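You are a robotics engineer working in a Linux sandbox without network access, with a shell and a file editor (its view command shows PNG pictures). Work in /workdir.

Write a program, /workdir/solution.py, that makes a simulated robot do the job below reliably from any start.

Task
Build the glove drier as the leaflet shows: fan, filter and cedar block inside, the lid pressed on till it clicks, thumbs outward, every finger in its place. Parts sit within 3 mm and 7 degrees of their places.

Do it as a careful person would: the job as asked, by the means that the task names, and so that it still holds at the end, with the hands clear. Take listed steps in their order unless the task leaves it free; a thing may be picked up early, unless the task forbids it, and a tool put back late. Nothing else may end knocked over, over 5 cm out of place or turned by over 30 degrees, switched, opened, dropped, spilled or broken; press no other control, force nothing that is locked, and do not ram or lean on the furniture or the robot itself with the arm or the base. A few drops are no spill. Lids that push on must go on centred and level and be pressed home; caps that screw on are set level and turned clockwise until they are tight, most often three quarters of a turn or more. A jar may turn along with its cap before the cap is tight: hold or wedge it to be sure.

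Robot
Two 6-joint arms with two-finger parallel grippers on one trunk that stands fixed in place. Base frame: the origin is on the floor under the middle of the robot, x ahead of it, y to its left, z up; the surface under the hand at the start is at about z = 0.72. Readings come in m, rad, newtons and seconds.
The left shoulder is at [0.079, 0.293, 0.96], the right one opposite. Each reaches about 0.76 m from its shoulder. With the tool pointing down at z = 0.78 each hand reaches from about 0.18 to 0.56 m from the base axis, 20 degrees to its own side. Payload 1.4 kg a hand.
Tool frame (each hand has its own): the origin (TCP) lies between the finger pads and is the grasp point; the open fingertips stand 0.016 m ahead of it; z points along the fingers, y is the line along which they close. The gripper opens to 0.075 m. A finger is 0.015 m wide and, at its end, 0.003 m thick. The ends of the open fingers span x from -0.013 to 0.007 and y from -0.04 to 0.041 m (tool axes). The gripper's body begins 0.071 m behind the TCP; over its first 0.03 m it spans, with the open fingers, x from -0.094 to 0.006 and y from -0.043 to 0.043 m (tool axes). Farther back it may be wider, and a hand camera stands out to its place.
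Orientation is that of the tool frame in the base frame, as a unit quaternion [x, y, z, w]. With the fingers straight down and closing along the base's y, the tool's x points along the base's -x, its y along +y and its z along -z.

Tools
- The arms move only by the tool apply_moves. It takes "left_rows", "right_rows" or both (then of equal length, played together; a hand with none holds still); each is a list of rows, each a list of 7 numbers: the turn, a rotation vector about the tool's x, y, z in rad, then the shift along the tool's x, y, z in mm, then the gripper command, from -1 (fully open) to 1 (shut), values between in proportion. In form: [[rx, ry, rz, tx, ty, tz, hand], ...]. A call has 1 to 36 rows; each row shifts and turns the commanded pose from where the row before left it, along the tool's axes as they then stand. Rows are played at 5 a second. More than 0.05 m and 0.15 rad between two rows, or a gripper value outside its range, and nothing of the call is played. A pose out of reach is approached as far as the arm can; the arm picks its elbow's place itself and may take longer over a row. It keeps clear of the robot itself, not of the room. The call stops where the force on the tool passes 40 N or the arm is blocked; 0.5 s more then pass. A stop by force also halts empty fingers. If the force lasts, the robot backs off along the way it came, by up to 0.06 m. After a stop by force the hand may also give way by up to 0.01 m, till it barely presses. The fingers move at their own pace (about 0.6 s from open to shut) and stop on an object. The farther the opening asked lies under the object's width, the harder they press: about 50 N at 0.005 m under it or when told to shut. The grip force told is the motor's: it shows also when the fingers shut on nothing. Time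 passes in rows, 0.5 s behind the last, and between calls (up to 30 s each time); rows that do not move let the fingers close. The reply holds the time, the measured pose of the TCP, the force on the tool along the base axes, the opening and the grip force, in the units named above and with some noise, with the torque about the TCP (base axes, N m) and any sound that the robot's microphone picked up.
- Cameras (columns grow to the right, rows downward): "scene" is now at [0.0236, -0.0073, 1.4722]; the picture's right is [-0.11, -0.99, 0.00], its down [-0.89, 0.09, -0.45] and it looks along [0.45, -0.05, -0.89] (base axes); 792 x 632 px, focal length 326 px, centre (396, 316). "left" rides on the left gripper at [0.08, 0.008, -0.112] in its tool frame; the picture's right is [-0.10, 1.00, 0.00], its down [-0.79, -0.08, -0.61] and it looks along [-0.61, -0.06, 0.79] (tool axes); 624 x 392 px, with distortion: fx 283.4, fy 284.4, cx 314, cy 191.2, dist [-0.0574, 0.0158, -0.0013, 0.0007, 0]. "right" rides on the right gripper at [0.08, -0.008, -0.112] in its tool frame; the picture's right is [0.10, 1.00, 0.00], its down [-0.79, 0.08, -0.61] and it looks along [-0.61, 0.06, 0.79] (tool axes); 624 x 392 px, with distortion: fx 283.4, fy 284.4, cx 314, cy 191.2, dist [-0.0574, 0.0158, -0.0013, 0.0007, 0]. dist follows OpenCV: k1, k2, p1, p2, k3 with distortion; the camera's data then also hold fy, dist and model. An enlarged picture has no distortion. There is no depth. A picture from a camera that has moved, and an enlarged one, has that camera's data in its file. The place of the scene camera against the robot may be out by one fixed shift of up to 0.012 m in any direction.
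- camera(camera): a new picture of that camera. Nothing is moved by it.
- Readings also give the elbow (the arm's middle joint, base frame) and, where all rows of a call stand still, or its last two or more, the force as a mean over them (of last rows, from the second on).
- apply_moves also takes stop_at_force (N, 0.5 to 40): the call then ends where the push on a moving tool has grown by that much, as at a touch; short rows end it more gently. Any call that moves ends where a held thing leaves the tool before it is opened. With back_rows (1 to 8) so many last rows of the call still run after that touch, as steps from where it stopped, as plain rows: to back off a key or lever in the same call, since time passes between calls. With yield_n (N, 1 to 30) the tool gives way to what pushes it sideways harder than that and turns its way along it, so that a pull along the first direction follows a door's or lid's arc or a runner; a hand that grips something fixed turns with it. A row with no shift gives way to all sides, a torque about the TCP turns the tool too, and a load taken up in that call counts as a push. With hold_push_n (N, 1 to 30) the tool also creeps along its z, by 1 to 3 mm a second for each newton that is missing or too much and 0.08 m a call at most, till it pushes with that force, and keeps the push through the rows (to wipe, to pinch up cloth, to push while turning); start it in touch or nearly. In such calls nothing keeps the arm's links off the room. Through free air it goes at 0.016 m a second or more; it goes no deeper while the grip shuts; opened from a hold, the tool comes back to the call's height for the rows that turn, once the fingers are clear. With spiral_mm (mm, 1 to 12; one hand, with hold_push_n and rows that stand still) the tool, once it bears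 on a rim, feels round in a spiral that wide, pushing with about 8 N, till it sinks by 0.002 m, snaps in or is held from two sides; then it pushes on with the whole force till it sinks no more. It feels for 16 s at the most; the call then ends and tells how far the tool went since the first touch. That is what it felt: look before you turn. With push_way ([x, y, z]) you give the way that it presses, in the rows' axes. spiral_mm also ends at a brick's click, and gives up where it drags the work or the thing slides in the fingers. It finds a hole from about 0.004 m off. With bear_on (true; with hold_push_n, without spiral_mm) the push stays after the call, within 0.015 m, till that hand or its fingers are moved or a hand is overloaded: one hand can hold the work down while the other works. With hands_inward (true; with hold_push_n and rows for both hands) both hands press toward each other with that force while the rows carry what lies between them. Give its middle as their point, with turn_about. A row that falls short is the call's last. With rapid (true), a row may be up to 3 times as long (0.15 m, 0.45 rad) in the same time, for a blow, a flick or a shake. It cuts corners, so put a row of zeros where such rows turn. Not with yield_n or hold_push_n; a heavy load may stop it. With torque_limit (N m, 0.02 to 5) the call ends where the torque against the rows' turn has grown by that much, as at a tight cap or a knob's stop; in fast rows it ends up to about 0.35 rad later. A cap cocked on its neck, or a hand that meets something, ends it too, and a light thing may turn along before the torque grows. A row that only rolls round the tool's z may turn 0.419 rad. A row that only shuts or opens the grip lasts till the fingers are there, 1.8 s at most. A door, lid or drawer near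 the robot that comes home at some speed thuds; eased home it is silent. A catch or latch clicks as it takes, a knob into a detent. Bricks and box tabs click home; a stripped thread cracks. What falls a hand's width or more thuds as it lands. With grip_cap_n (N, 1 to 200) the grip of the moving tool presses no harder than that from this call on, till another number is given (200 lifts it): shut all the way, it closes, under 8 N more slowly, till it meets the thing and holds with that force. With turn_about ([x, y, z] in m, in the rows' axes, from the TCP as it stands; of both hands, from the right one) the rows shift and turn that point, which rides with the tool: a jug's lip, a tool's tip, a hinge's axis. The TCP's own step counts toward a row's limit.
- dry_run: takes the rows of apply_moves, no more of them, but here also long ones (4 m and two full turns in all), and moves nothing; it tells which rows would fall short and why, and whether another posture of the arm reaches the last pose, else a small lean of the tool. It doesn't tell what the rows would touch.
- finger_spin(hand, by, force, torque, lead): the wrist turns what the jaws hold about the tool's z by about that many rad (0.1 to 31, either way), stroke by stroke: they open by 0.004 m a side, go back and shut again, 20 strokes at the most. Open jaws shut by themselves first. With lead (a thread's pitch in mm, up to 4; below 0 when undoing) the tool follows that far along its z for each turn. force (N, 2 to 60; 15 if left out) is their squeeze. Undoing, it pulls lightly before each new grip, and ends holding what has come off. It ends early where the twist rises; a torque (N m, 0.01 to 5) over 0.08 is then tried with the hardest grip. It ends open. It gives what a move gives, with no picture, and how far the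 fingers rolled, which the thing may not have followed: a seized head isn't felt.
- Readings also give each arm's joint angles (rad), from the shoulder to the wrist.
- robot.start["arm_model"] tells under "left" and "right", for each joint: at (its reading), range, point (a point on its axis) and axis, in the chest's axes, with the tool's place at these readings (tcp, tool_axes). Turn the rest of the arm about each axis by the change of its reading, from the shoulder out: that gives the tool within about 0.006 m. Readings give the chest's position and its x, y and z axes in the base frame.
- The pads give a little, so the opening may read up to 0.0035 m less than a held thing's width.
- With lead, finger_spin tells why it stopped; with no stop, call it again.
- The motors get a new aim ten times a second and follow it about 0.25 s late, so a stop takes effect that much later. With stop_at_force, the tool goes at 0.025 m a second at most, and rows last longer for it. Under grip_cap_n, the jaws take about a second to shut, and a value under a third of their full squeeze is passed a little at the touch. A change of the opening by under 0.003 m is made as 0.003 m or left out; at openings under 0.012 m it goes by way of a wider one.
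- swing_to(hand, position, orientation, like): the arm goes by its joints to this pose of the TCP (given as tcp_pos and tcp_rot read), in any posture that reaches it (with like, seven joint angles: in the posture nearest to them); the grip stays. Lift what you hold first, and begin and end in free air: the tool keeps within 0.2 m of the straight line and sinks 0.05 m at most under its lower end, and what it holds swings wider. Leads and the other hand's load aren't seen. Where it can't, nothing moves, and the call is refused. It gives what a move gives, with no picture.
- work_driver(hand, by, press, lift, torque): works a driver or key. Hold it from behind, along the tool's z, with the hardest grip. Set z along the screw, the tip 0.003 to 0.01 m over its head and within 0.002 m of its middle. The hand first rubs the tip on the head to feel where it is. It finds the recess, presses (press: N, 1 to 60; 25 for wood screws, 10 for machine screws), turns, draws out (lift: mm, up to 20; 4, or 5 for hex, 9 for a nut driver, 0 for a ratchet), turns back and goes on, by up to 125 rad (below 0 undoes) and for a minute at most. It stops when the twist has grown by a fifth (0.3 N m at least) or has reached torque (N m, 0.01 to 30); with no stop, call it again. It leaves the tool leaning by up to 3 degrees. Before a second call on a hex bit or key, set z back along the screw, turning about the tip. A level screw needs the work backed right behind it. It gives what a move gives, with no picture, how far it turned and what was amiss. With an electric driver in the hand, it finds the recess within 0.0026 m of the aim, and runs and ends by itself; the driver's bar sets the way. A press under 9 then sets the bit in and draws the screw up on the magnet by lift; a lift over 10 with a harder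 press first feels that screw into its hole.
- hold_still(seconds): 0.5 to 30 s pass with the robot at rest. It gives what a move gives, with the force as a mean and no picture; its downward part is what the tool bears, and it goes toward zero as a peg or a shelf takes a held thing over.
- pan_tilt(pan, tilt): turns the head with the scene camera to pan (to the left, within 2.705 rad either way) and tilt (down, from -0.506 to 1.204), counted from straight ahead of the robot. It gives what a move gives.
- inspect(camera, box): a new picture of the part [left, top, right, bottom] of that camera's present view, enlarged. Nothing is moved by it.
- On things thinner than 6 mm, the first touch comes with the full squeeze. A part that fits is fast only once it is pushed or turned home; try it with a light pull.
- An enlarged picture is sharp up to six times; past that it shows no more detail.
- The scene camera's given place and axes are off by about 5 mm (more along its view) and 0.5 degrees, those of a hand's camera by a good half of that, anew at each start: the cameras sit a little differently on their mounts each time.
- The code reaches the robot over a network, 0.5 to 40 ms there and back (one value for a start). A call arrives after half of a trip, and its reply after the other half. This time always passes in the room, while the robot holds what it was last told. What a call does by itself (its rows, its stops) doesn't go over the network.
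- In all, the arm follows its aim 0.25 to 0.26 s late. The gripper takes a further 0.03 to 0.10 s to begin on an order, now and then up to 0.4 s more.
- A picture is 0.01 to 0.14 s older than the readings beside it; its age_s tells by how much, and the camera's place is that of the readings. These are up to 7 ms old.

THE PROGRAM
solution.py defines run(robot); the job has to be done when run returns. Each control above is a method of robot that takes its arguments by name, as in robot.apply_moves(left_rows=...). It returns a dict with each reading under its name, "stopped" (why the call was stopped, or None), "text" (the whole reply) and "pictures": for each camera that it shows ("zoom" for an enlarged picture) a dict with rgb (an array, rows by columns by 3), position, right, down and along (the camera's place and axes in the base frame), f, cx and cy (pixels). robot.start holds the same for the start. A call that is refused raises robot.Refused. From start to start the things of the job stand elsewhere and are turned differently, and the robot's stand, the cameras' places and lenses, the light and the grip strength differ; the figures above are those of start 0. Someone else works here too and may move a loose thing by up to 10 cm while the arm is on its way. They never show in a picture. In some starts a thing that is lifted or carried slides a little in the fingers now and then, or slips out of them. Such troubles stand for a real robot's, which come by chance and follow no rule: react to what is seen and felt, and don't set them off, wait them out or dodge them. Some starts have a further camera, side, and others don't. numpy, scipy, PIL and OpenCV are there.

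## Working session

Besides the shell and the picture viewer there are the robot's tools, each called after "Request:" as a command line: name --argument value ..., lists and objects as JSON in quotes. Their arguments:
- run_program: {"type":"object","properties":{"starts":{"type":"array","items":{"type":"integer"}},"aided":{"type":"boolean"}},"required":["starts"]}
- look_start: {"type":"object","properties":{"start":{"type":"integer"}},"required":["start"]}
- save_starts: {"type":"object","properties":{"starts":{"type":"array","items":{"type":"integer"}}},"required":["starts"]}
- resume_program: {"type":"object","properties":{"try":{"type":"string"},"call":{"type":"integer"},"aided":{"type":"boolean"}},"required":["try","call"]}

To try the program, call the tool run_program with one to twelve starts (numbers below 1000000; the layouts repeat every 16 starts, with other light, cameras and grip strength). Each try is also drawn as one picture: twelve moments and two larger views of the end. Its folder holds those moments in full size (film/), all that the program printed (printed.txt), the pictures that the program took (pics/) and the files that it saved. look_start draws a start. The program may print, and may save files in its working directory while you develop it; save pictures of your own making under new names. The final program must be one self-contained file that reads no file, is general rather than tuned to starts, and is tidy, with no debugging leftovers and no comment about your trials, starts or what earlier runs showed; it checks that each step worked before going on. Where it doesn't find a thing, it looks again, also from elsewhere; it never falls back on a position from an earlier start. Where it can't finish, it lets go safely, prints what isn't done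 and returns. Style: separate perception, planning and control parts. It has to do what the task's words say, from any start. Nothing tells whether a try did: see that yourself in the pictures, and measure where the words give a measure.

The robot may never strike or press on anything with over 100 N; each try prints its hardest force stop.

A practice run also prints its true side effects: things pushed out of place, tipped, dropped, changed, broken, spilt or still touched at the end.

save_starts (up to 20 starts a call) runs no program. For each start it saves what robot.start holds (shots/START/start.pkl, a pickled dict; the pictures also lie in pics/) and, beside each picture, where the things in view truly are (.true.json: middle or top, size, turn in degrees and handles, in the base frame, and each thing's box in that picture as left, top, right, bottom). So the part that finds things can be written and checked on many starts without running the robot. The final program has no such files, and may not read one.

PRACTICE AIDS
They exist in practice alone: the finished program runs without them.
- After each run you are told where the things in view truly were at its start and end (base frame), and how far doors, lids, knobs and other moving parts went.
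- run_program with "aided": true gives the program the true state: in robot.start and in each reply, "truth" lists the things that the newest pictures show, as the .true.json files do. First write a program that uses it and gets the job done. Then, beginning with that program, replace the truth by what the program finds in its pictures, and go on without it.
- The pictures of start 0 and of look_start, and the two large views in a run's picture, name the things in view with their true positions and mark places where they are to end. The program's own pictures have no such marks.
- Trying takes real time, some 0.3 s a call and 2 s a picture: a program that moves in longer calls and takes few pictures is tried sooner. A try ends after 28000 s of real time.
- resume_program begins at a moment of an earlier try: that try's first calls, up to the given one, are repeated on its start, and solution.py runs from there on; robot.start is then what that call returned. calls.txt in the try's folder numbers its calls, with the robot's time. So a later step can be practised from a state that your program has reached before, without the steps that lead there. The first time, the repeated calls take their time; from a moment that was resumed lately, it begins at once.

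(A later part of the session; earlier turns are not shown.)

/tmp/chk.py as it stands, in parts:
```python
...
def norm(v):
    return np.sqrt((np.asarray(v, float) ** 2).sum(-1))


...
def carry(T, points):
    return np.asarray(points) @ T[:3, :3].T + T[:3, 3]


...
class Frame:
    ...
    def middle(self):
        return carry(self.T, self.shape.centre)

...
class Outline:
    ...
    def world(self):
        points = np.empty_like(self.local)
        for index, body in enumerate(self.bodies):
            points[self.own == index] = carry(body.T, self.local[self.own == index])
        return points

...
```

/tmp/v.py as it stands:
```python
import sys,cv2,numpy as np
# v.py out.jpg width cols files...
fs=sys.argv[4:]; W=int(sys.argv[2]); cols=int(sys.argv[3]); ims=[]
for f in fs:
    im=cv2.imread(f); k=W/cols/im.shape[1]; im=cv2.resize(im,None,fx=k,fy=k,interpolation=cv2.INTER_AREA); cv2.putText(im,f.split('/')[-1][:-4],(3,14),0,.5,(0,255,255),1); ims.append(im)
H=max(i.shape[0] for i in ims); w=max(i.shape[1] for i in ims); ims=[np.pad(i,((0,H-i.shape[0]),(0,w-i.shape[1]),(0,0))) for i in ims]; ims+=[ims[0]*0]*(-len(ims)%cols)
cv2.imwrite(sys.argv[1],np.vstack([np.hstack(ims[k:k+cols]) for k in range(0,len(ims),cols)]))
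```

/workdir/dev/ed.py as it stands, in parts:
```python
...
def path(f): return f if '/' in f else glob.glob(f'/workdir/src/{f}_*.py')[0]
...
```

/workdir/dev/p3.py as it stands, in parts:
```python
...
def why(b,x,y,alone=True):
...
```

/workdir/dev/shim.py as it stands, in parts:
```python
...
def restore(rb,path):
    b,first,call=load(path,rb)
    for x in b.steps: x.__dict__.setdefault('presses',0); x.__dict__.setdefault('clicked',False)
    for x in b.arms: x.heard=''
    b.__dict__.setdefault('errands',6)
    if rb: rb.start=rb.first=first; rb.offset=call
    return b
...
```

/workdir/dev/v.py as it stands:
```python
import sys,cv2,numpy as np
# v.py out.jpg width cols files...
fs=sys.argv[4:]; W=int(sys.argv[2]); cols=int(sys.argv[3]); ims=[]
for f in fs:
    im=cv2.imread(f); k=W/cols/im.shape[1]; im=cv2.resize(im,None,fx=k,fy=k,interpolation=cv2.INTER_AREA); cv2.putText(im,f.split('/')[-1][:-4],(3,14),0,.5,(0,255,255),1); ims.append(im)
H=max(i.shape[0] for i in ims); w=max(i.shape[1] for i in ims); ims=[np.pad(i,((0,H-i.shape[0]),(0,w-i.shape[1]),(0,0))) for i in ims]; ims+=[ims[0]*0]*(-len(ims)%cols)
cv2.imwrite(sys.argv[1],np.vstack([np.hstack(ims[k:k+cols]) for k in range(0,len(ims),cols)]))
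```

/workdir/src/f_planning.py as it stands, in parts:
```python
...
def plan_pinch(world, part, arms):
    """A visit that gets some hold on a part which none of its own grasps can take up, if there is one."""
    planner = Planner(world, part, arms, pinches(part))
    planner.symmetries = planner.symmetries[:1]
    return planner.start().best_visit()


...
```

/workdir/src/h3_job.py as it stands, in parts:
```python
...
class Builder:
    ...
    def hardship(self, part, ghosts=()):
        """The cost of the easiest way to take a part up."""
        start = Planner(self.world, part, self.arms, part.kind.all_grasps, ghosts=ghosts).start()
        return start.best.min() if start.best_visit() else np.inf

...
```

```bash
cd /workdir; grep -v '^   \[' runs/039_start124/log.txt | cut -c1-220 | head -60; echo; grep -v '^   \[' runs/039_start119/log.txt | cut -c1-220 | head -30;  grep -v '^   \[' runs/039_start119/log.txt | cut -c1-220 | tail -32
```

```text
  closer [601.4 -84.5 729.0] thumb -> thumb 0.61 [601.6 -84.8 730.3] tilt 89 
  closer [508.4 -448.5 766.5] long finger -> long finger 0.85 [508.3 -448.7 766.5] tilt 0 e-t[-16.7 -3.7 0.5] y-90.0 t0
  closer [602.4 -416.0 734.0] palm -> palm 0.70 [603.5 -416.6 734.0] tilt 90 e-t[-16.5 -3.6 0.0] y-92.0 t90
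  closer [331.2 -348.0 758.7] wrist tube -> wrist tube 0.62 [331.2 -349.5 758.0] tilt 0 e-t[-16.8 -3.5 -0.0] y120.0 t0
  closer [250.5 229.0 741.7] fan -> fan 0.77 [251.0 229.4 741.0] tilt 0 e-t[-15.0 -1.6 0.0] y-159.0 t0
  closer [359.5 409.3 754.1] wrist tube -> wrist tube 0.70 [359.1 408.7 754.3] tilt 15 e-t[-14.9 -2.3 0.3] y106.0 t14
== cedar block t=135 little finger@[489.7 110.4 754.0] left z[-0.3 0.0 -1.0] y[-0.0 -1.0 -0.0] STOP[335.0 287.4 729.1][0.0 0.0 1.0] cpu 30
  confirms wrist tube False 0.29 1.0
!! t=199 the wrist tube isn't where it was
  TRUE wrist tube [357.1 409.1 754.0] rel [-97.0 462.0 25.0] tilt 16
  over wrist tube 0.73 [358.2 410.1 754.0] tilt 16
  closer [358.2 410.1 754.0] wrist tube -> wrist tube 0.70 [357.9 409.6 753.4] tilt 16 e-t[-15.1 -2.4 -0.6] y106.0 t16
== cedar block t=231 thumb@[601.6 -84.8 730.3] right z[-0.9 0.0 0.5] y[-0.0 -1.0 -0.0] STOP[334.7 143.5 738.0][1.0 0.0 0.0] cpu 15
!! t=238 cedar block: the thumb isn't seen where it was
  confirms thumb False 0.0 1.0
!! t=245 the thumb isn't where it was
  over thumb 0.64 [628.6 -20.6 729.0] tilt 90
  closer [628.6 -20.6 729.0] thumb -> thumb? 0.41 [629.1 -20.2 729.7] tilt 90 
  closer [629.1 -20.2 729.7] thumb -> thumb? 0.40 [629.1 -20.4 729.9] tilt 89 
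== cedar block t=288 cedar block@[253.4 -341.0 741.0] right z[0.0 -0.5 -0.9] y[1.0 0.0 0.0]  cpu 5
   spiral 5 p[-0.3 -1.1 7.0] r[0.0 0.7 -0.2] -> p[0.8 -1.6 5.5] r[3.4 0.8 0.2] [0.7, 1.2, 6.4]  
   spiral 5 p[-0.1 -0.6 6.4] r[0.1 0.9 -0.1] -> p[0.8 1.3 0.1] r[0.6 0.9 -0.1] [-1.3, -1.0, 2.0]  
   push 5 p[1.3 -0.2 1.8] r[0.4 0.1 -0.4] -> p[1.3 0.4 -0.4] r[0.5 -0.1 -0.3] [-0.8, -1.6, 4.3]  
   seated [0.4 -0.2 0.7]
== filter t=376 filter@[338.4 -434.1 744.0] right z[0.1 0.0 -1.0] y[0.0 1.0 0.0]  cpu 0
   push 5 p[0.1 0.1 1.1] r[0.0 0.2 -0.1] -> p[0.0 0.3 1.1] r[0.0 0.2 -0.0] [0.6, -0.3, 5.9]  
   seated [0.2 1.6 0.2]
== fan t=441 fan@[251.0 229.4 741.0] left z[-0.4 0.0 -0.9] y[-0.0 -1.0 -0.0]  cpu 1
   push 5 p[-0.0 -0.0 0.7] r[-0.2 0.0 0.0] -> p[-0.2 -0.5 0.7] r[-0.2 -0.0 -0.1] [-0.7, 1.4, 6.8]  
   seated [0.3 0.2 0.5]
== lid t=489 lid@[299.4 -52.5 744.6] right z[0.2 0.2 -1.0] y[-0.7 0.7 0.0]  cpu 0
   bear p[-2.2 -0.7 -2.7] r[-0.2 0.4 0.1] [0.0, -0.3, 18.6] [-0.01, 0.24, 0.03] 
   push 30 p[-2.2 -0.7 -2.7] r[-0.2 0.4 0.1] -> p[-0.2 0.5 -1.6] r[0.2 -0.1 0.0] [-0.9, -0.6, 28.4] snap 
   seated [0.4 -0.9 0.4]
== left wrist tube t=535 wrist tube@[357.9 409.6 753.4] left z[0.0 -0.4 -0.9] y[1.0 0.0 0.0]  cpu 0
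   push 8 p[0.9 0.2 1.7] r[0.3 0.0 -0.0] -> p[0.8 0.2 0.2] r[0.0 -0.2 0.3] [1.1, -0.1, 6.8]  
   seated [0.3 0.8 0.2]
== right wrist tube t=585 wrist tube@[331.2 -349.5 758.0] right z[0.0 -0.1 -1.0] y[1.0 0.0 0.0]  cpu 0
   push 8 p[0.2 0.3 1.5] r[0.2 -0.2 0.1] -> p[-0.0 0.4 1.2] r[0.2 -0.1 -0.1] [3.1, 1.2, 8.6]  
   seated [0.2 0.1 0.4]
== left palm t=632 palm@[425.4 191.8 768.0] left z[0.0 -0.4 -0.9] y[-1.0 -0.0 -0.0]  cpu 0
   push 8 p[-0.6 -1.6 1.3] r[0.3 0.1 -0.2] -> p[-0.7 -3.8 0.8] r[-1.2 -0.2 -0.2] [0.3, 1.6, 6.3]  
   seated [0.5 1.6 0.2]
== right palm t=683 palm@[603.5 -416.6 734.0] right z[-1.0 0.1 0.0] y[-0.0 -0.0 -1.0] STOP[307.2 -293.5 743.0][1.0 0.0 0.0] cpu 3
== right palm t=736 palm@[293.9 -131.1 743.3] right z[-1.0 0.0 0.0] y[-0.0 -1.0 -0.0] STOP[307.2 -293.5 743.0][1.0 0.0 0.0] cpu 2
== right palm t=772 palm@[292.5 -333.5 743.4] right z[-0.8 0.0 -0.6] y[-0.0 -1.0 -0.0]  cpu 2
   push 8 p[0.6 -0.5 0.8] r[0.0 -0.0 0.2] -> p[-7.9 -1.0 0.0] r[0.1 2.3 -0.4] [-3.3, -1.3, 7.8]  
   seated [0.3 0.1 0.2]
== left thumb t=825 thumb@[241.3 320.1 753.0] left z[-0.3 0.0 -1.0] y[0.0 1.0 0.0]  cpu 0
   spiral 2 p[0.5 1.1 15.8] r[0.7 0.6 0.1] -> p[1.1 -0.3 0.7] r[1.2 0.8 0.8] [-0.3, 0.2, 1.8]  
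   seated [0.4 1.0 0.2]
== left little finger t=882 little finger@[335.4 286.9 754.3] left z[-0.5 0.0 -0.9] y[-0.0 -1.0 -0.0]  cpu 3
   seated [0.3 1.2 0.4]
== left ring finger t=930 medium finger@[441.4 350.2 761.0] left z[-0.4 0.0 -0.9] y[0.0 1.0 0.0]  cpu 6
   seated [0.1 1.5 0.1]
== left index finger t=982 medium finger@[543.1 251.5 761.0] left z[-0.4 0.0 -0.9] y[-0.0 -1.0 -0.0]  cpu 2
   seated [0.2 1.1 0.2]
  confirms medium finger True 0.5 0.5
== left middle finger t=1032 long finger@[510.0 142.4 766.5] left z[-0.5 0.0 -0.9] y[-0.0 -1.0 -0.0]  cpu 5
   seated [0.3 1.0 0.2]

  closer [213.0 303.4 729.8] thumb -> thumb 0.70 [212.1 304.0 729.0] tilt 90 e-t[0.1 13.0 0.0] y86.0 t90
  closer [390.8 485.6 728.0] medium finger -> medium finger 0.64 [390.0 486.0 728.5] tilt 92 e-t[2.0 13.0 0.5] y-176.0 t90
  closer [420.3 -425.7 768.0] palm -> palm 0.90 [420.6 -426.1 768.0] tilt 0 e-t[-2.4 10.9 -0.0] y-88.0 t0
== cedar block t=118 little finger@[587.9 41.1 745.0] left z[-0.5 0.0 -0.9] y[-0.0 -1.0 -0.0] STOP[392.1 392.0 729.1][0.0 0.0 1.0] cpu 13
== cedar block t=168 cedar block@[438.2 -188.5 741.0] right z[0.0 -0.5 -0.9] y[1.0 0.0 0.0]  cpu 5
   spiral 5 p[0.2 -0.9 6.4] r[-0.0 0.3 -0.3] -> p[1.7 0.3 -0.3] r[0.4 0.2 -0.3] [-1.2, 0.4, 1.9]  
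   push 5 p[0.7 0.2 0.4] r[0.4 0.2 -0.1] -> p[0.4 0.9 -0.7] r[0.3 0.2 0.0] [-3.9, -3.9, 6.0]  
   seated [0.5 -0.5 0.6]
== filter t=223 filter@[306.6 -403.6 744.0] right z[0.1 0.0 -1.0] y[0.0 1.0 0.0]  cpu 0
   push 5 p[-0.1 0.1 0.6] r[-0.1 0.1 -0.0] -> p[-0.1 0.3 -0.2] r[-0.0 0.1 0.1] [0.6, -0.4, 6.0]  
   seated [0.1 -1.0 0.2]
== fan t=371 fan@[268.8 407.9 741.0] left z[-0.4 0.0 -0.9] y[-0.0 -1.0 -0.0]  cpu 1
   push 5 p[-0.4 -1.0 0.5] r[0.1 -0.4 -0.1] -> p[0.1 -1.1 -0.6] r[0.0 -0.5 -0.1] [-1.5, 1.3, 6.4]  
   seated [0.3 -0.2 0.1]
== lid t=422 lid@[330.0 -12.7 744.6] right z[0.3 0.3 -0.9] y[-0.7 0.7 0.0]  cpu 1
   spiral 10 p[-1.0 -0.2 3.7] r[0.0 0.4 0.2] -> p[0.5 0.5 -0.6] r[0.6 -0.4 -0.3] [2.4, 2.1, 9.1]  
   bear p[-2.3 -1.1 -2.2] r[-0.1 0.6 0.0] [-0.8, -0.8, 13.5] [0.14, -0.01, 0.0] 
   push 30 p[-2.3 -1.1 -2.2] r[-0.1 0.6 0.0] -> p[-0.1 0.9 -2.0] r[0.5 -0.1 0.1] [-1.8, -2.4, 27.5] snap 
   seated [0.1 -1.0 0.3]
== left wrist tube t=490 wrist tube@[389.3 287.1 758.0] left z[0.3 0.0 -1.0] y[0.0 1.0 0.0]  cpu 0
   spiral 8 p[0.3 -0.5 16.8] r[0.2 -0.3 -0.1] -> p[0.1 -1.2 0.5] r[0.6 -0.3 -0.2] [1.7, 1.9, 9.0]  
   push 8 p[-0.2 0.9 0.8] r[0.4 0.3 0.0] -> p[-0.4 1.0 -0.1] r[0.1 -0.0 0.0] [0.7, -0.7, 6.7]  
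   seated [0.2 1.0 0.2]
== right wrist tube t=553 wrist tube@[253.1 -339.3 758.0] right z[0.0 -0.3 -1.0] y[1.0 0.0 0.0]  cpu 0
   push 8 p[-0.1 0.6 2.2] r[0.3 -0.2 -0.0] -> p[-0.2 0.7 -0.1] r[-0.1 0.1 -0.1] [2.5, -0.2, 7.3]  
   seated [0.2 0.6 0.4]
== left palm t=603 palm@[452.9 418.7 768.0] left z[0.0 -0.4 -0.9] y[-1.0 -0.0 -0.0]  cpu 0
   push 8 p[-0.5 -0.3 0.1] r[0.4 0.0 -0.1] -> p[0.3 -2.7 -0.3] r[-1.4 -0.4 0.0] [1.1, 1.9, 6.4]  
   seated [0.3 -0.0 0.4]
== right palm t=654 palm@[420.6 -426.1 768.0] right z[0.0 -0.3 -1.0] y[-1.0 -0.0 -0.0]  cpu 0
== right little finger t=1127 little finger@[351.2 -327.1 754.0] right z[-0.4 0.0 -0.9] y[-0.0 -1.0 -0.0]  cpu 3
   seated [0.3 1.2 0.3]
== right ring finger t=1180 medium finger@[598.3 2.7 752.0] right z[-0.7 0.0 -0.7] y[-0.0 -1.0 -0.0]  cpu 5
!! t=1190 right ring finger: the medium finger isn't seen where it was
  closer [598.3 2.7 752.0] medium finger -> medium finger 0.66 [613.1 2.9 736.0] tilt 76 e-t[2.1 10.9 -1.0] y-82.0 t76
== right ring finger t=1231 medium finger@[390.0 486.0 728.5] left z[-1.0 0.0 0.3] y[-0.0 -1.0 -0.0] STOP[274.5 120.2 737.0][1.0 0.0 0.0] cpu 20
== right ring finger t=1276 medium finger@[290.3 90.9 737.1] right z[-0.8 0.0 -0.6] y[0.0 1.0 0.0]  cpu 5
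   seated [0.3 1.0 0.0]
== right index finger t=1330 medium finger@[613.1 2.9 736.0] right z[-0.9 -0.4 0.1] y[0.0 -0.2 -1.0] PINCH cpu 2
!! t=1347 right index finger: the fingers shut to 0 mm on the medium finger
  confirms medium finger False 0.04 1.0
!! t=1354 the medium finger isn't where it was
  TRUE medium finger tube [622.5 6.5 728.0] rel [151.0 -5.0 0.1] tilt 90
  over medium finger 0.83 [617.8 3.9 728.0] tilt 90
  closer [617.8 3.9 728.0] medium finger -> medium finger 0.67 [619.2 3.0 728.0] tilt 90 e-t[-2.8 8.0 0.0] y-67.0 t90
!! t=1370 right index finger: no hand can get at the medium finger
  confirms medium finger True 0.35 1.0
!! t=1373 right index finger: no hand can get at the medium finger
  confirms medium finger True 0.35 1.0
!! t=1377 right index finger: no hand can get at the medium finger
  confirms medium finger True 0.33 1.0
!! t=1380 right index finger: no hand can get at the medium finger
  confirms medium finger True 0.32 1.0
!! t=1384 right index finger: no hand can get at the medium finger
  confirms medium finger True 0.34 1.0
!! t=1387 right index finger: no hand can get at the medium finger
  confirms medium finger True 0.31 1.0
!! t=1391 right index finger: no hand can get at the medium finger
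  confirms medium finger True 0.32 1.0
!! t=1394 giving up: too many setbacks (right index finger)
!! t=1394 not done: right index finger, right middle finger
END t=1394 real 2933 cpu 368 {'apply_moves': (496, 1473), 'pan_tilt': (1, 1), 'cameras': (1, 1), 'inspects': (335, 292), 'swing_to': (100, 152), 'inspectl': (138, 92), 'inspectr': (186, 130), 'dry_run': (97, 37)}
```

```bash
cd /workdir; ls runs/039_start124/ov | head -30; python3 dev/v.py /tmp/a.jpg 1500 2 $(ls runs/039_start124/ov/*s.jpg | head -3) $(ls runs/039_start124/ov/*.jpg | grep -v 's.jpg' | sed -n '9,9p'); grep -n -B3 -A3 "t=238" runs/039_start124/log.txt | cut -c1-200
```

```text
001.jpg
002.jpg
003.jpg
004.jpg
005.jpg
006.jpg
007.jpg
008.jpg
009.jpg
009c.jpg
009c.pkl
010.jpg
010c.jpg
010c.pkl
011.jpg
011c.jpg
011c.pkl
012.jpg
012c.jpg
012c.pkl
013.jpg
013c.jpg
013c.pkl
014.jpg
014c.jpg
014c.pkl
014s.jpg
015.jpg
016.jpg
017.jpg
32-  closer [358.2 410.1 754.0] wrist tube -> wrist tube 0.70 [357.9 409.6 753.4] tilt 16 e-t[-15.1 -2.4 -0.6] y106.0 t16
33-== cedar block t=231 thumb@[601.6 -84.8 730.3] right z[-0.9 0.0 0.5] y[-0.0 -1.0 -0.0] STOP[334.7 143.5 738.0][1.0 0.0 0.0] cpu 15
34-   [21] tool 0.0/0.0 ag 0.41 0.03/320 d 4.9/0.6  
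35:!! t=238 cedar block: the thumb isn't seen where it was
36-  confirms thumb False 0.0 1.0
37-!! t=245 the thumb isn't where it was
38-  over thumb 0.64 [628.6 -20.6 729.0] tilt 90
```

```bash
cd /workdir; ls runs/039_start124/ov | sed -n 30,50p; python3 dev/v.py /tmp/a.jpg 1600 1 runs/039_start124/ov/014s.jpg runs/039_start124/ov/021.jpg
```

```text
017.jpg
018.jpg
019.jpg
019s.pkl
020.jpg
020c.jpg
020c.pkl
020s.jpg
021.jpg
021s.pkl
022.jpg
022c.jpg
022c.pkl
023.jpg
023c.jpg
023c.pkl
023s.jpg
024.jpg
025.jpg
026.jpg
027.jpg
```

View /tmp/a.jpg

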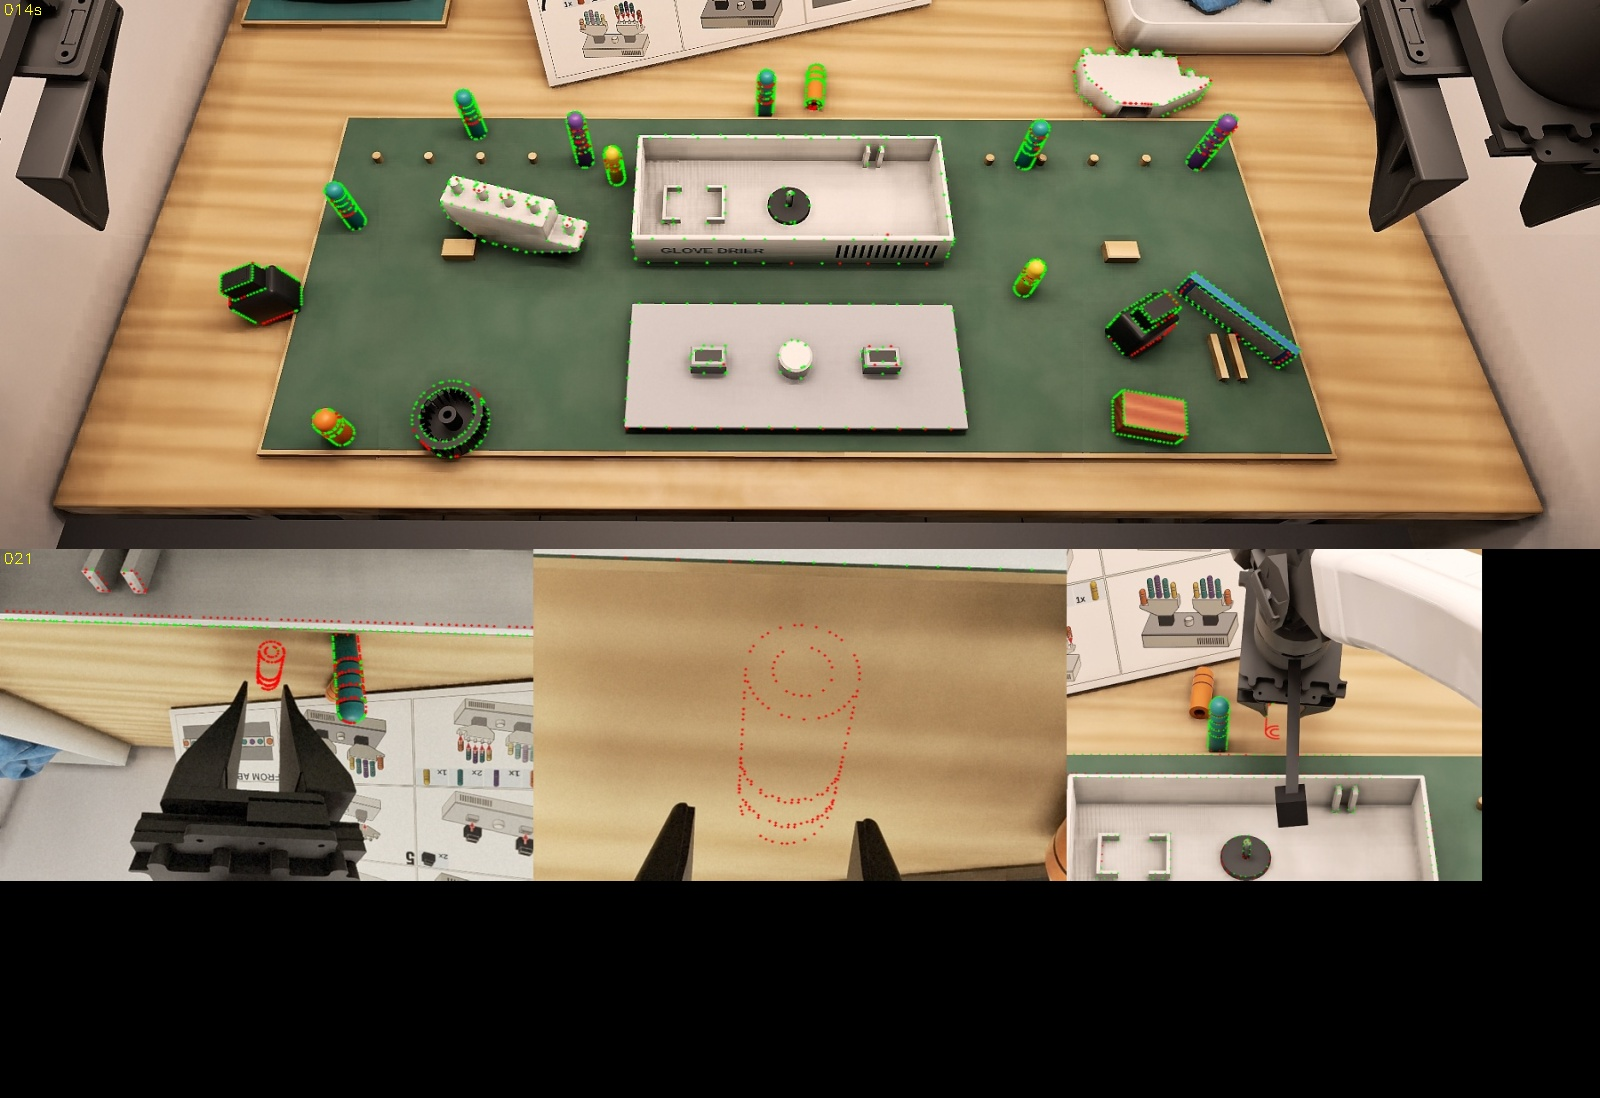

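```bash
cd /workdir; cat > /tmp/t1.py <<'E'
import sys; sys.path.insert(0,'/workdir/dev')
from p3 import *
for run,ck,x,y in (('039_start124',1,629,-20),('039_start124',13,629,-20),('039_start119',16,613,3)):
    b=restore(None,f'/workdir/runs/{run}/ck_{ck}.pkl')
    for a in b.arms: a.failures=[]
    print(run,ck,'mat',r1(b.world.mat.T[:3,3]),'base',r1(b.foundation.part.T[:3,3]))
    c=b.world.clutter[0]
    print([ (round(carry(c.T,s.corners)[:,1].mean()*1e3), round(carry(c.T,s.corners)[:,0].min()*1e3)) for s in c.shape.solids[12:28]])
    part=min(b.world.parts,key=lambda p:norm(p.middle[:2]-(x/1e3,y/1e3)))
    t=time.time(); print('hardship',b.hardship(part),time.time()-t)
    t=time.time(); v=plan_pinch(b.world,part,b.arms); print('pinch',v,time.time()-t)
    why(b,x,y,alone=False)
E
python3 /tmp/t1.py
```

```text
039_start124 1 mat [454.2 -52.8 729.0] base [454.5 -52.9 729.2]
[(-279, 781), (-249, 781), (-219, 716), (-189, 705), (-159, 698), (-129, 690), (-99, 680), (-69, 673), (-39, 663), (-9, 653), (21, 648), (51, 639), (81, 629), (111, 622), (141, 610), (171, 606)]
hardship inf 0.12623858451843262
pinch <dv.Visit object at 0x7f41707fa3c0> 1.1258604526519775
thumb [629.1 -20.4 729.9] X [-0.0 0.0 1.0] Z [1.0 -0.1 0.0] finite [488 618] of 26352
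Counter({'base': 255, 'medium finger': 35, 'table': 17, 'cedar block': 12, 'mat': 12, 'things at the back': 9})
  -0.0 medium finger 8.9 1 117 skew 6 z [0.5 0.2 -0.8] p [611.7 -21.7 738.6] [0.4 1.3 0.7 0.5 1.6 0.5]
  -1.7 table 5.8 1 117 skew 1 z [0.5 0.2 -0.8] p [611.8 -22.0 738.6] [0.4 1.3 0.8 0.4 1.6 0.7]
  -2.5 base 8.6 1 117 skew 4 z [0.5 0.2 -0.8] p [611.9 -21.0 739.0] [0.5 1.4 0.6 0.6 1.6 0.4]
  -3.2 table 10.3 1 75 skew 3 z [0.4 0.4 -0.8] p [630.7 -25.4 738.3] [0.3 1.5 0.4 0.6 1.3 0.9]
  -2.8 medium finger 3.4 1 117 skew 0 z [0.5 0.2 -0.8] p [611.9 -21.0 739.0] [0.4 1.4 0.7 0.5 1.6 0.6]
  -7.0 base 2.1 1 117 skew 0 z [0.6 0.4 -0.7] p [611.7 -23.3 738.0] [0.4 1.2 1.0 0.1 1.4 0.7]
039_start124 13 mat [454.2 -52.8 729.0] base [454.9 -53.4 728.4]
[(-279, 781), (-249, 781), (-219, 716), (-189, 705), (-159, 698), (-129, 690), (-99, 680), (-69, 673), (-39, 663), (-9, 653), (21, 648), (51, 639), (81, 629), (111, 622), (141, 610), (171, 606)]
hardship inf 0.06940937042236328
pinch None 0.7226612567901611
thumb [629.1 -20.4 729.9] X [-0.0 0.0 1.0] Z [1.0 -0.1 0.0] finite [485 612] of 26352
Counter({'lid': 36, 'wrist tube': 6, 'palm': 4, 'table': 2, 'things at the back': 1, 'fan': 1, 'filter': 1})
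  -4.2 table 9.5 1 115 skew 7 z [0.4 0.6 -0.7] p [613.8 -24.8 737.0] [0.3 1.4 0.7 0.4 1.0 0.9]
  -6.3 palm 8.2 1 115 skew 3 z [0.3 0.6 -0.7] p [613.8 -25.5 736.5] [0.3 1.5 0.6 0.4 1.0 0.9]
  -7.6 lid 8.1 1 99 skew 5 z [0.5 0.4 -0.7] p [623.8 -25.4 737.7] [0.3 1.3 0.9 0.2 1.3 1.0]
  -8.6 lid 6.3 1 75 skew 2 z [0.4 0.6 -0.7] p [630.6 -26.6 737.5] [0.3 1.4 0.7 0.3 1.1 0.6]
  -9.1 lid 4.7 1 115 skew 0 z [0.3 0.6 -0.7] p [613.8 -25.5 736.5] [0.3 1.5 0.6 0.4 1.0 0.7]
  -10.0 lid 2.9 1 75 skew 0 z [0.5 0.6 -0.6] p [630.5 -27.4 736.8] [0.3 1.4 0.8 0.2 1.1 0.7]
039_start119 16 mat [470.1 11.6 729.0] base [470.9 11.8 728.0]
[(-216, 796), (-186, 796), (-156, 691), (-126, 641), (-96, 639), (-66, 639), (-36, 636), (-6, 636), (24, 632), (54, 631), (84, 629), (114, 627), (144, 624), (174, 624), (204, 622), (234, 620)]
hardship inf 0.30950093269348145
pinch <dv.Visit object at 0x7f417076fdf0> 1.8062143325805664
medium finger [613.1 2.9 736.0] X [-0.2 -0.0 1.0] Z [1.0 -0.0 0.2] finite [518 594] of 26352
Counter({'lid': 1})
  -10.9 lid 7.8 1 73 skew 8 z [0.4 0.7 -0.6] p [623.3 -4.1 746.9] [0.3 1.3 1.0 0.1 1.0 0.3]
```

```bash
cd /workdir; cat src/b_models.py | sed -n 1,310p
```

```text
# ======================================================================================
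# Models: the parts, their surroundings and the gripper (sizes in mm)
# ======================================================================================

WHITE, GREY, BLACK = (228, 228, 226), (175, 175, 178), (46, 46, 48)
WOOD, FELT = (192, 164, 117), (75, 99, 80)
MAT_THICKNESS = 9 * MM
OPEN = 75 * MM


def peg(radius, low, high, at=(0, 0)):
    return lathe([(radius, low), (radius, high - 1), (radius - 1, high)], at, 16)


def spigot(x, y, low, high, at=(0, 0)):
    return np.r_[box(x, y, (low, high - 1.2)), box(x - 1.2, y - 1.2, (high - 1.2, high))] + (*at, 0)


def mat_shape():
    solids = [Solid(box((-230.3, 110), 440.3, (-9, -.1)), WOOD), Solid(box((-226.2, 105.8), 436.2, (-1, 0)), FELT)]
    for side in (1, -1):
        solids += [Solid(peg(4, 0, 10, (55, side * y)), WOOD) for y in range(195, 400, 50)]
        solids.append(Solid(spigot(8.6, 14.6, 0, 12.2, (-45, side * 300)), WOOD))
    solids += [Solid(box((-165, -125), (y - 3, y + 3), (0, 8.2)), WOOD) for y in (-362.4, -378)]
    return Shape(solids, 3 * MM)


def base_shape():
    solids = [Solid(box(51, 136, (0, 8)), WHITE, traced=False), Solid(lathe([(19, 8), (19, 12.2)], sides=32), BLACK),
              Solid(peg(2.6, 12.2, 34.3), (120, 120, 120))]
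    for s in (1, -1):
        solids += [Solid(box((s * 50.8, s * 55), 140, (0, 46)), WHITE, .6),
                   Solid(box(55, (s * 135.8, s * 140), (0, 46)), WHITE, .6),
                   Solid(box(18.5, (88 + s * 25.6, 88 + s * 28.5), (8, 16)), WHITE)]
        for t in (1, -1):
            solids += [Solid(box((t * 15.6, t * 18.5), (88 + s * 12.2, 88 + s * 25.6), (8, 16)), WHITE),
                       Solid(box((t * 43, t * 50.8), (-80 + s * 4.3, -80 + s * 8.5), (8, 35.3)), WHITE)]
    return Shape(solids, 2 * MM)


def lid_shape():
    solids = [Solid(box(55, 140, (0, 4)), GREY, .6), Solid(box(50.5, 135.5, (-7, 0)), GREY, traced=False),
              Solid(lathe([(14, 4), (14, 22.4), (12.2, 24.2)], sides=32), WHITE)]
    for y in (72, -72):
        solids += [Solid(spigot(9, 15, 4, 22, (0, y)), (150, 150, 153)),
                   Solid(box(4.9, (y - 10.9, y + 10.9), (21, 22.05)), BLACK, paint=True)]
    return Shape(solids, 2 * MM)


def wrist_shape():
    return Shape([Solid(box(15, 22, (0, 40.2)), BLACK, 4.7), Solid(spigot(9, 15, 40.2, 58), (66, 66, 68))])


def palm_shape():
    foot = box(14, 21.8, (0, 5.4))
    solids = [Solid(np.r_[foot, box(14, 48, (31, 61))], WHITE, .6),
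              Solid(np.r_[foot, box(14, (21.8, 75.2), (29.7, 37))], WHITE, .6),
              Solid(peg(4.4, 37, 54, (0, 64.2)), WHITE)]
    return Shape(solids + [Solid(peg(4.4, 61, 78, (0, y)), WHITE) for y in (-36, -12, 12, 36)])


def filter_shape():
    mesh = [Solid(box(46.9, (s * 3, s * 4.05), (3.6, 26.4)), (205, 205, 208), paint=True) for s in (1, -1)]
    return Shape([Solid(box(50.5, 4, (0, 30)), (45, 125, 200), .5)] + mesh)


def fan_shape():
    return Shape([Solid(lathe([(28, 0), (28, 24)], sides=48), BLACK),
                  Solid(lathe([(22, 23), (22, 24.05)], sides=32), (22, 22, 22), paint=True)])


def tube_shape(radius, height, colour):
    dome = [(radius * np.cos(a), height - radius * (1 - np.sin(a))) for a in np.radians([0, 18, 36, 54, 72, 86])]
    rings = [Solid(lathe([(radius + .05, z - .5), (radius + .05, z + .5)]), (25, 25, 25), paint=True)
             for z in np.arange(25, height - radius, 9)]
    socket = Solid(lathe([(4.75, -.05), (4.75, 1)]), np.multiply(colour, .35), paint=True)
    return Shape([Solid(lathe([(radius, 0)] + dome), colour), socket] + rings)


def finger_shape(side):
    """A finger in the tool's axes, with its pad at y = 0."""
    def cut(z, back, front, inner, outer):
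        return box((back, front), (side * inner, side * outer), (z, z))

    tip, waist, root = cut(15.4, -5.7, 6.5, 0, 2.8), cut(-12, -29, 7.4, .8, 7.1), cut(-54, -62, 8.8, 2.7, 23)
    heel = np.r_[root, cut(-66, -90, 8, 2.7, 24), cut(-49, -90, -62, 2.7, 22), cut(-38, -60, -50, 2.7, 17)]
    return Shape([Solid(np.r_[tip, waist], BLACK), Solid(np.r_[waist, root], BLACK), Solid(heel, BLACK, traced=False)], MM)


def block(x, y, z, colour=BLACK):
    """A box that only hides things or stands in the way."""
    return Shape([Solid(box(x, y, z), colour, traced=False)])


FINGERS = [finger_shape(1), finger_shape(-1)]
GRIPPER = Shape([Solid(points, BLACK, traced=False) for points in (
    box((-94, 8), 45, (-92, -66)), lathe([(31, -170), (31, -92)], (-44, 0), 12), box((-96, -70), 20, (-122, -92)))])
CAMERA_MOUNT = Shape([Solid(np.r_[box((66, 104), 24, (-136, -98)), box((-20, 0), 14, (-135, -110))], BLACK, traced=False)])
CAMERA = Shape([Solid(points, BLACK, traced=False) for points in (
    box(13, 13, (-26, -1)), np.r_[box(6, 5, 5) + (0, 0, -13), box(6, 5, 5) + (0, 83, 51)])])
LIMBS = {1: block(45, 45, (0, 300)), 2: block((-45, 285), 45, (-20, 105)), 3: block(42, 42, (-110, 30))}
PLATE = Shape([Solid(box((-300, 154), 407, (885, 893)), (70, 70, 70))])
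TRUNK = Shape([Solid(box((-300, 157), 412, (865, 897)), BLACK, traced=False),
               Solid(box((-300, 140), 407, (0, 850)), BLACK, traced=False)])


class Grasp:
    """Where the tool stands in a part's axes, how wide the part is there and what speaks against it.

    A `rough` one leaves it open how the part comes to sit in the fingers.
    """

    def __init__(self, T, width, cost, rough=False):
        self.T, self.width, self.cost, self.rough = T, width, cost, rough


FINGERTIP = box((-5.7, 6.5), 0, (15.4, 15.4))


def grasps_across(axis, width, spots, angles, cost=0., down=-Z, bite=None):
    """Grasps that close along `axis` on the spots, coming in at the given angles from the direction `down`.

    With `bite`, the fingers take hold by their very tips, which go only so far past the spot in that direction.
    """
    grasps = []
    for spot, angle, sign in itertools.product(spots, angles, (1, -1)):
        y, z = axis * sign, rot(axis * angle * DEG) @ down
        R, tcp = np.c_[np.cross(y, z), y, z], np.array(spot, float)
        if bite is not None:
            tcp -= z * 10
            tcp += down * (bite - ((tcp - spot + FINGERTIP @ R.T) @ down).max())
        grasps.append(Grasp(pose(R, tcp * MM), width * MM, cost))
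    return grasps


def grasps_on_corners(axis, width, middle, corners, cost, bite):
    """Fingertip grasps from all round the corners of a box's section, which are given from its middle."""
    return [grasp for corner in corners
            for grasp in grasps_across(axis, width, [np.add(middle, corner)], leans(55, 5), cost, -unit(np.sign(corner)), bite)]


def leans(most, step=7.5):
    return np.arange(-most, most + 1, step)


class Kind:
    """A sort of part.

    `order` turns about its z leave it as it was. It can rest with any of `ups` pointing upward.
    Its `makeshifts` are further grasps for when it is lying down or hard to get at.
    Over the last `sinks` mm it is guided into its seat, where it is pushed with the first of the `forces` that will do.
    """

    def __init__(self, name, shape, hue, order, ups, grasps=(), makeshifts=(), sinks=0, forces=(5, 10), squeeze=200):
        self.name, self.shape, self.hue, self.ups = name, shape, hue, ups
        self.grasps, self.all_grasps = grasps, [*grasps, *makeshifts]
        self.sinks, self.forces, self.push, self.squeeze = sinks * MM, forces, forces[0], squeeze
        self.round, self.large = order > 4, shape.reach > .1
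        self.symmetries = np.array([turn(Z, 2 * np.pi * k / order) for k in range(order)])
        self.dark_spots = [Shape([Solid(solid.corners / MM, BLACK, traced=False)])
                           for solid in shape.solids if hue == "white" and solid.colour.max() < 90]

    def off_rest(self, up):
        """The angle between a direction in the part's axes and the nearest that is upward when it rests."""
        if self.round:
            up = np.array([norm(up[:2]), 0, up[2]])
        return min(angle_between(up, sign * rest) for rest in self.ups for sign in (1, -1))

    def resting(self, up, yaw, place):
        """The pose with `up` upward, in which the part's middle is over `place` and it rests at that height."""
        R = rot(Z * yaw) @ aligning(up, Z)
        low = (self.shape.corners @ R.T)[:, 2].min()
        return pose(R, np.r_[place[:2] - (R @ self.shape.centre)[:2], place[2] - low])


def tube_kind(name, radius, height, hue, colour):
    grasps = [grasp for depth, cost in ((radius + 10, 0), (radius + 5, .4))
              for grasp in grasps_across(Y, 2 * radius, [(0, 0, height - depth)], np.arange(0, 91, 7.5), cost)]
    lying = grasps_across(Y, 2 * radius, [(0, 0, height - radius - 9)], leans(60), .5, -X, radius - 2)
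    lying += grasps_across(Y, 2 * radius, [(0, 0, height / 2), (0, 0, 12)], leans(60, 15), 1.5, -X, radius - 2)
    return Kind(name, tube_shape(radius, height, colour), hue, 24, [Z, X], grasps, lying, 17, (0, 2, 6))


BASE = Kind("base", base_shape(), "white", 1, [Z])
CEDAR = Kind("cedar block", Shape([Solid(box(15, 25, (0, 24)), (180, 88, 55), 1.2)]), "rust", 2, [Z, X, Y],
             grasps_across(X, 30, [(0, 0, 20)], leans(67.5)) + grasps_across(Y, 50, [(0, 0, 25.5)], leans(67.5), .3),
             grasps_across(X, 30, [(0, 0, 24)], leans(60), 2, bite=10) + grasps_across(Y, 50, [(0, 0, 24)], leans(60), 2, bite=9)
             + grasps_on_corners(X, 30, 12 * Z, [(0, 25, 12), (0, 25, -12)], 3, 15)
             + grasps_on_corners(Y, 50, 12 * Z, [(15, 0, 12), (15, 0, -12)], 3, 15)
             + grasps_on_corners(Z, 24, 12 * Z, [(15, 25, 0), (15, -25, 0)], 3, 15),
             8)
FILTER = Kind("filter", filter_shape(), "blue", 2, [Z, Y, X],
              grasps_across(Y, 8, [(0, 0, 26)], leans(60)),
              grasps_across(Y, 8, [(22, 0, 30), (40, 0, 30)], leans(60), 4, bite=14)
              + grasps_across(Y, 8, [(50, 0, 15)], leans(45, 15), 4, -X, 20)
              + grasps_across(Z, 30, [(x, 0, 15) for x in (-30, 0, 30)], leans(52.5), 2, -Y, 2.8),
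              38)
FAN = Kind("fan", fan_shape(), "black", 24, [Z, X],
           grasps_across(Y, 56, [(0, 0, 20)], np.arange(0, 68, 7.5)),
           grasps_across(Y, 56, [(0, 0, 24)], np.arange(0, 61, 5), 1.5, bite=10)
           + grasps_across(Y, 56, [(0, 0, 4)], np.arange(0, 68, 7.5), .5, Z)
           + grasps_across(Y, 56, [(0, 0, 0)], np.arange(0, 61, 5), 1.5, Z, 10)
           + grasps_across(Y, 56, [(0, 0, 12)], leans(30, 15), 2, -X, 7)
           + grasps_across(Z, 24, [(28, 0, 12)], leans(45, 15), 2, -X, 14),
           22, squeeze=25)
LID = Kind("lid", lid_shape(), "white", 2, [Z],
           [grasp for k in range(12) for grasp in grasps_across(rot(Z * k * 15 * DEG) @ Y, 28, [(0, 0, 22.5)], leans(30))],
           (), 6, (30,))
WRIST_TUBE = Kind("wrist tube", wrist_shape(), "black", 2, [Z, X, Y],
                  grasps_across(X, 30, [(0, 0, 32)], leans(67.5)) + grasps_across(Y, 44, [(0, 0, 32)], leans(67.5), .1),
                  grasps_across(X, 18, [(0, 0, 58)], leans(60), 2, bite=13)
                  + grasps_across(Y, 30, [(0, 0, 58)], leans(60), 2, bite=13)
                  + grasps_across(Y, 44, [(0, 0, 26)], leans(60, 15), 1, -X, 7)
                  + grasps_across(X, 30, [(0, 0, 26)], leans(60, 15), 1, -Y, 5),
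                  18, (8, 16, 27))
PALM = Kind("palm", palm_shape(), "white", 1, [Z, X, -X],
            grasps_across(X, 28, [(0, 0, 53)], leans(67.5)),
            grasps_across(X, 28, [(0, -30, 61), (0, 30, 61)], leans(60), 3, bite=20)
            + grasps_across(Y, 32.8, [(0, 0, 78)], leans(45), 2, bite=13)
            + [grasp for up in (X, -X)
               for grasp in grasps_across(Y, 32.8, [(0, 0, 71)], leans(60), 2, -up, 8)
               + grasps_across(Y, 32.8, [(0, 0, 75)], leans(45, 5), 4, -up, 4.5)
               + grasps_across(Z, 61, [30.5 * Z + 14 * up], leans(45), 3, -up, 10.5)],
            18, (8, 16, 27))
THUMB = tube_kind("thumb", 9, 48, "rust", (235, 120, 40))
LITTLE = tube_kind("little finger", 7.5, 50, "yellow", (232, 200, 50))
MEDIUM = tube_kind("medium finger", 8, 64, "teal", (35, 160, 160))
LONG = tube_kind("long finger", 8, 75, "purple", (125, 70, 175))
TUBES = THUMB, LITTLE, MEDIUM, LONG


class Part(Frame):
    """A thing of some kind. One found in pictures has a `merit` from 0 to 1, the height of the `floor` that it
    was taken to stand level on, if any, and as `rivals` other poses that the pictures suggest.
    Its `origin` is where it lay flat before it was taken up."""

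    def __init__(self, kind, T):
        super().__init__(T, None, kind.shape, kind.name)
        self.kind, self.doubtful = kind, False
        self.merit, self.floor, self.rivals, self.origin = 0., None, [], None

    def skin(self):
        return carry(self.T, self.shape.skin(max(3 * MM, self.shape.reach / 15)))

    def turned_over(self, axis):
        """The pose after half a turn about one of its own axes through its middle."""
        return self.T @ shift(*self.shape.centre) @ turn(axis, np.pi) @ shift(*-self.shape.centre)

    def keep_spin(self, before):
        """Take back a round part's turn about its own axis since it stood at `before`: no picture tells it."""
        if self.kind.round:
            self.local = pose(aligning(before[:3, 2], self.local[:3, 2]) @ before[:3, :3], self.local[:3, 3])


class Seat:
    """A place in the drier for one part of a kind, given in the axes of the part that holds it."""

    def __init__(self, name, kind, holder=None, at=(0, 0, 0), yaw=0):
        self.name, self.kind, self.holder = name, kind, holder
        self.local = pose(rot(Z * yaw), np.array(at) * MM)
        self.part, self.presses, self.clicked = None, 0, False

    @property
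    def T(self):
        return (self.holder.part or self.holder).T @ self.local

    @property
    def base(self):
        return self.holder.base if self.holder else self.part

    def symmetry_of(self, part):
        """The turn of the seat that brings it nearest to how a part stands."""
        return max(self.kind.symmetries, key=lambda S: np.trace(inv(self.T @ S) @ part.T))

    def misfit(self, part):
        """How far a part is beside the seat, how far above it, and by what angle it is off."""
        D = inv(self.T @ self.symmetry_of(part)) @ part.T
        return norm(D[:2, 3]), D[2, 3], angle_between(D[:3, 2], Z) if self.kind.round else norm(rotvec(D[:3, :3]))

    def guides(self, part):
        """Whether a part is far enough in to need no more than a push."""
        aside, gap, angle = self.misfit(part)
        return part.kind is self.kind and aside < 2.5 * MM and angle < 5 * DEG and -4.5 * MM < gap < self.kind.sinks * .6

    def holds(self, part):
        """Whether a part sits right in it."""
        aside, gap, angle = self.misfit(part)
        return part.kind is self.kind and aside < 2 * MM and angle < 4 * DEG and -4.5 * MM < gap < 1.9 * MM

    def fill(self, part):
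        part.hang_from(self.holder.part)
        part.T, part.doubtful, self.part = blend(self.T, part.T @ inv(self.symmetry_of(part)), .3), False, part


def leaflet_steps():
    """The base's seat, and the other seats in the leaflet's order; a hand's fingers go in shortest first."""
    base = Seat("base", BASE)
    lid = Seat("lid", LID, base, (0, 0, 47))
    steps = [Seat("cedar block", CEDAR, base, (0, 88, 8)), Seat("filter", FILTER, base, (0, -80, 8)),
             Seat("fan", FAN, base, (0, 0, 12.2)), lid]
    wrists = {"left": Seat("left wrist tube", WRIST_TUBE, lid, (0, 72, 4)),
              "right": Seat("right wrist tube", WRIST_TUBE, lid, (0, -72, 4), np.pi)}
    palms = {side: Seat(f"{side} palm", PALM, wrist, (0, 0, 40.2)) for side, wrist in wrists.items()}
    fingers = [("thumb", THUMB, 64.2, 38.5), ("little finger", LITTLE, -36, 61.6), ("ring finger", MEDIUM, -12, 61.6),
               ("index finger", MEDIUM, 36, 61.6), ("middle finger", LONG, 12, 61.6)]
    steps += [*wrists.values(), *palms.values()]
    steps += [Seat(f"{side} {name}", kind, palm, (0, y, z)) for side, palm in palms.items() for name, kind, y, z in fingers]
    return base, steps
```

```bash
cd /workdir; ls runs/039_start119/ov/*s.jpg | tail -3; ls runs/039_start119/ov/*c.jpg | tail -3; grep -n -B6 "t=1347" runs/039_start119/log.txt | cut -c1-200;  python3 dev/v.py /tmp/a.jpg 1500 2 $(ls runs/039_start119/ov/*s.jpg | head -1) $(ls runs/039_start119/ov/*s.jpg | tail -1) $(ls runs/039_start119/ov/*c.jpg | tail -2)
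```

```text
runs/039_start119/ov/154s.jpg
runs/039_start119/ov/161s.jpg
runs/039_start119/ov/164s.jpg
runs/039_start119/ov/133c.jpg
runs/039_start119/ov/149c.jpg
runs/039_start119/ov/164c.jpg
220-   [160] tool 0.3/0.1 ag 0.85 0.83/246 d 0.2/0.1 p[0.2 -0.2 10.6] r[0.0 -1.4 0.3] e-t[0.4 11.7 0.1] y-154.0 t1
221-   [161] tool 0.4/0.2 ag 0.91 0.94/320 d 0.5/0.0  e-t[0.2 11.4 -0.5] y-154.0 t0
222-   seated [0.3 1.0 0.0]
223-== right index finger t=1330 medium finger@[613.1 2.9 736.0] right z[-0.9 -0.4 0.1] y[0.0 -0.2 -1.0] PINCH cpu 2
224-   [162] tool 0.6/0.3 ag 0.64 0.71/320 d 0.6/0.2  e-t[1.8 10.7 -1.5] y-82.0 t76
225-   [163] tool 0.5/0.0 ag 0.61 0.72/320 d 0.5/0.1  e-t[1.4 10.6 -1.0] y-82.0 t76
226:!! t=1347 right index finger: the fingers shut to 0 mm on the medium finger
```

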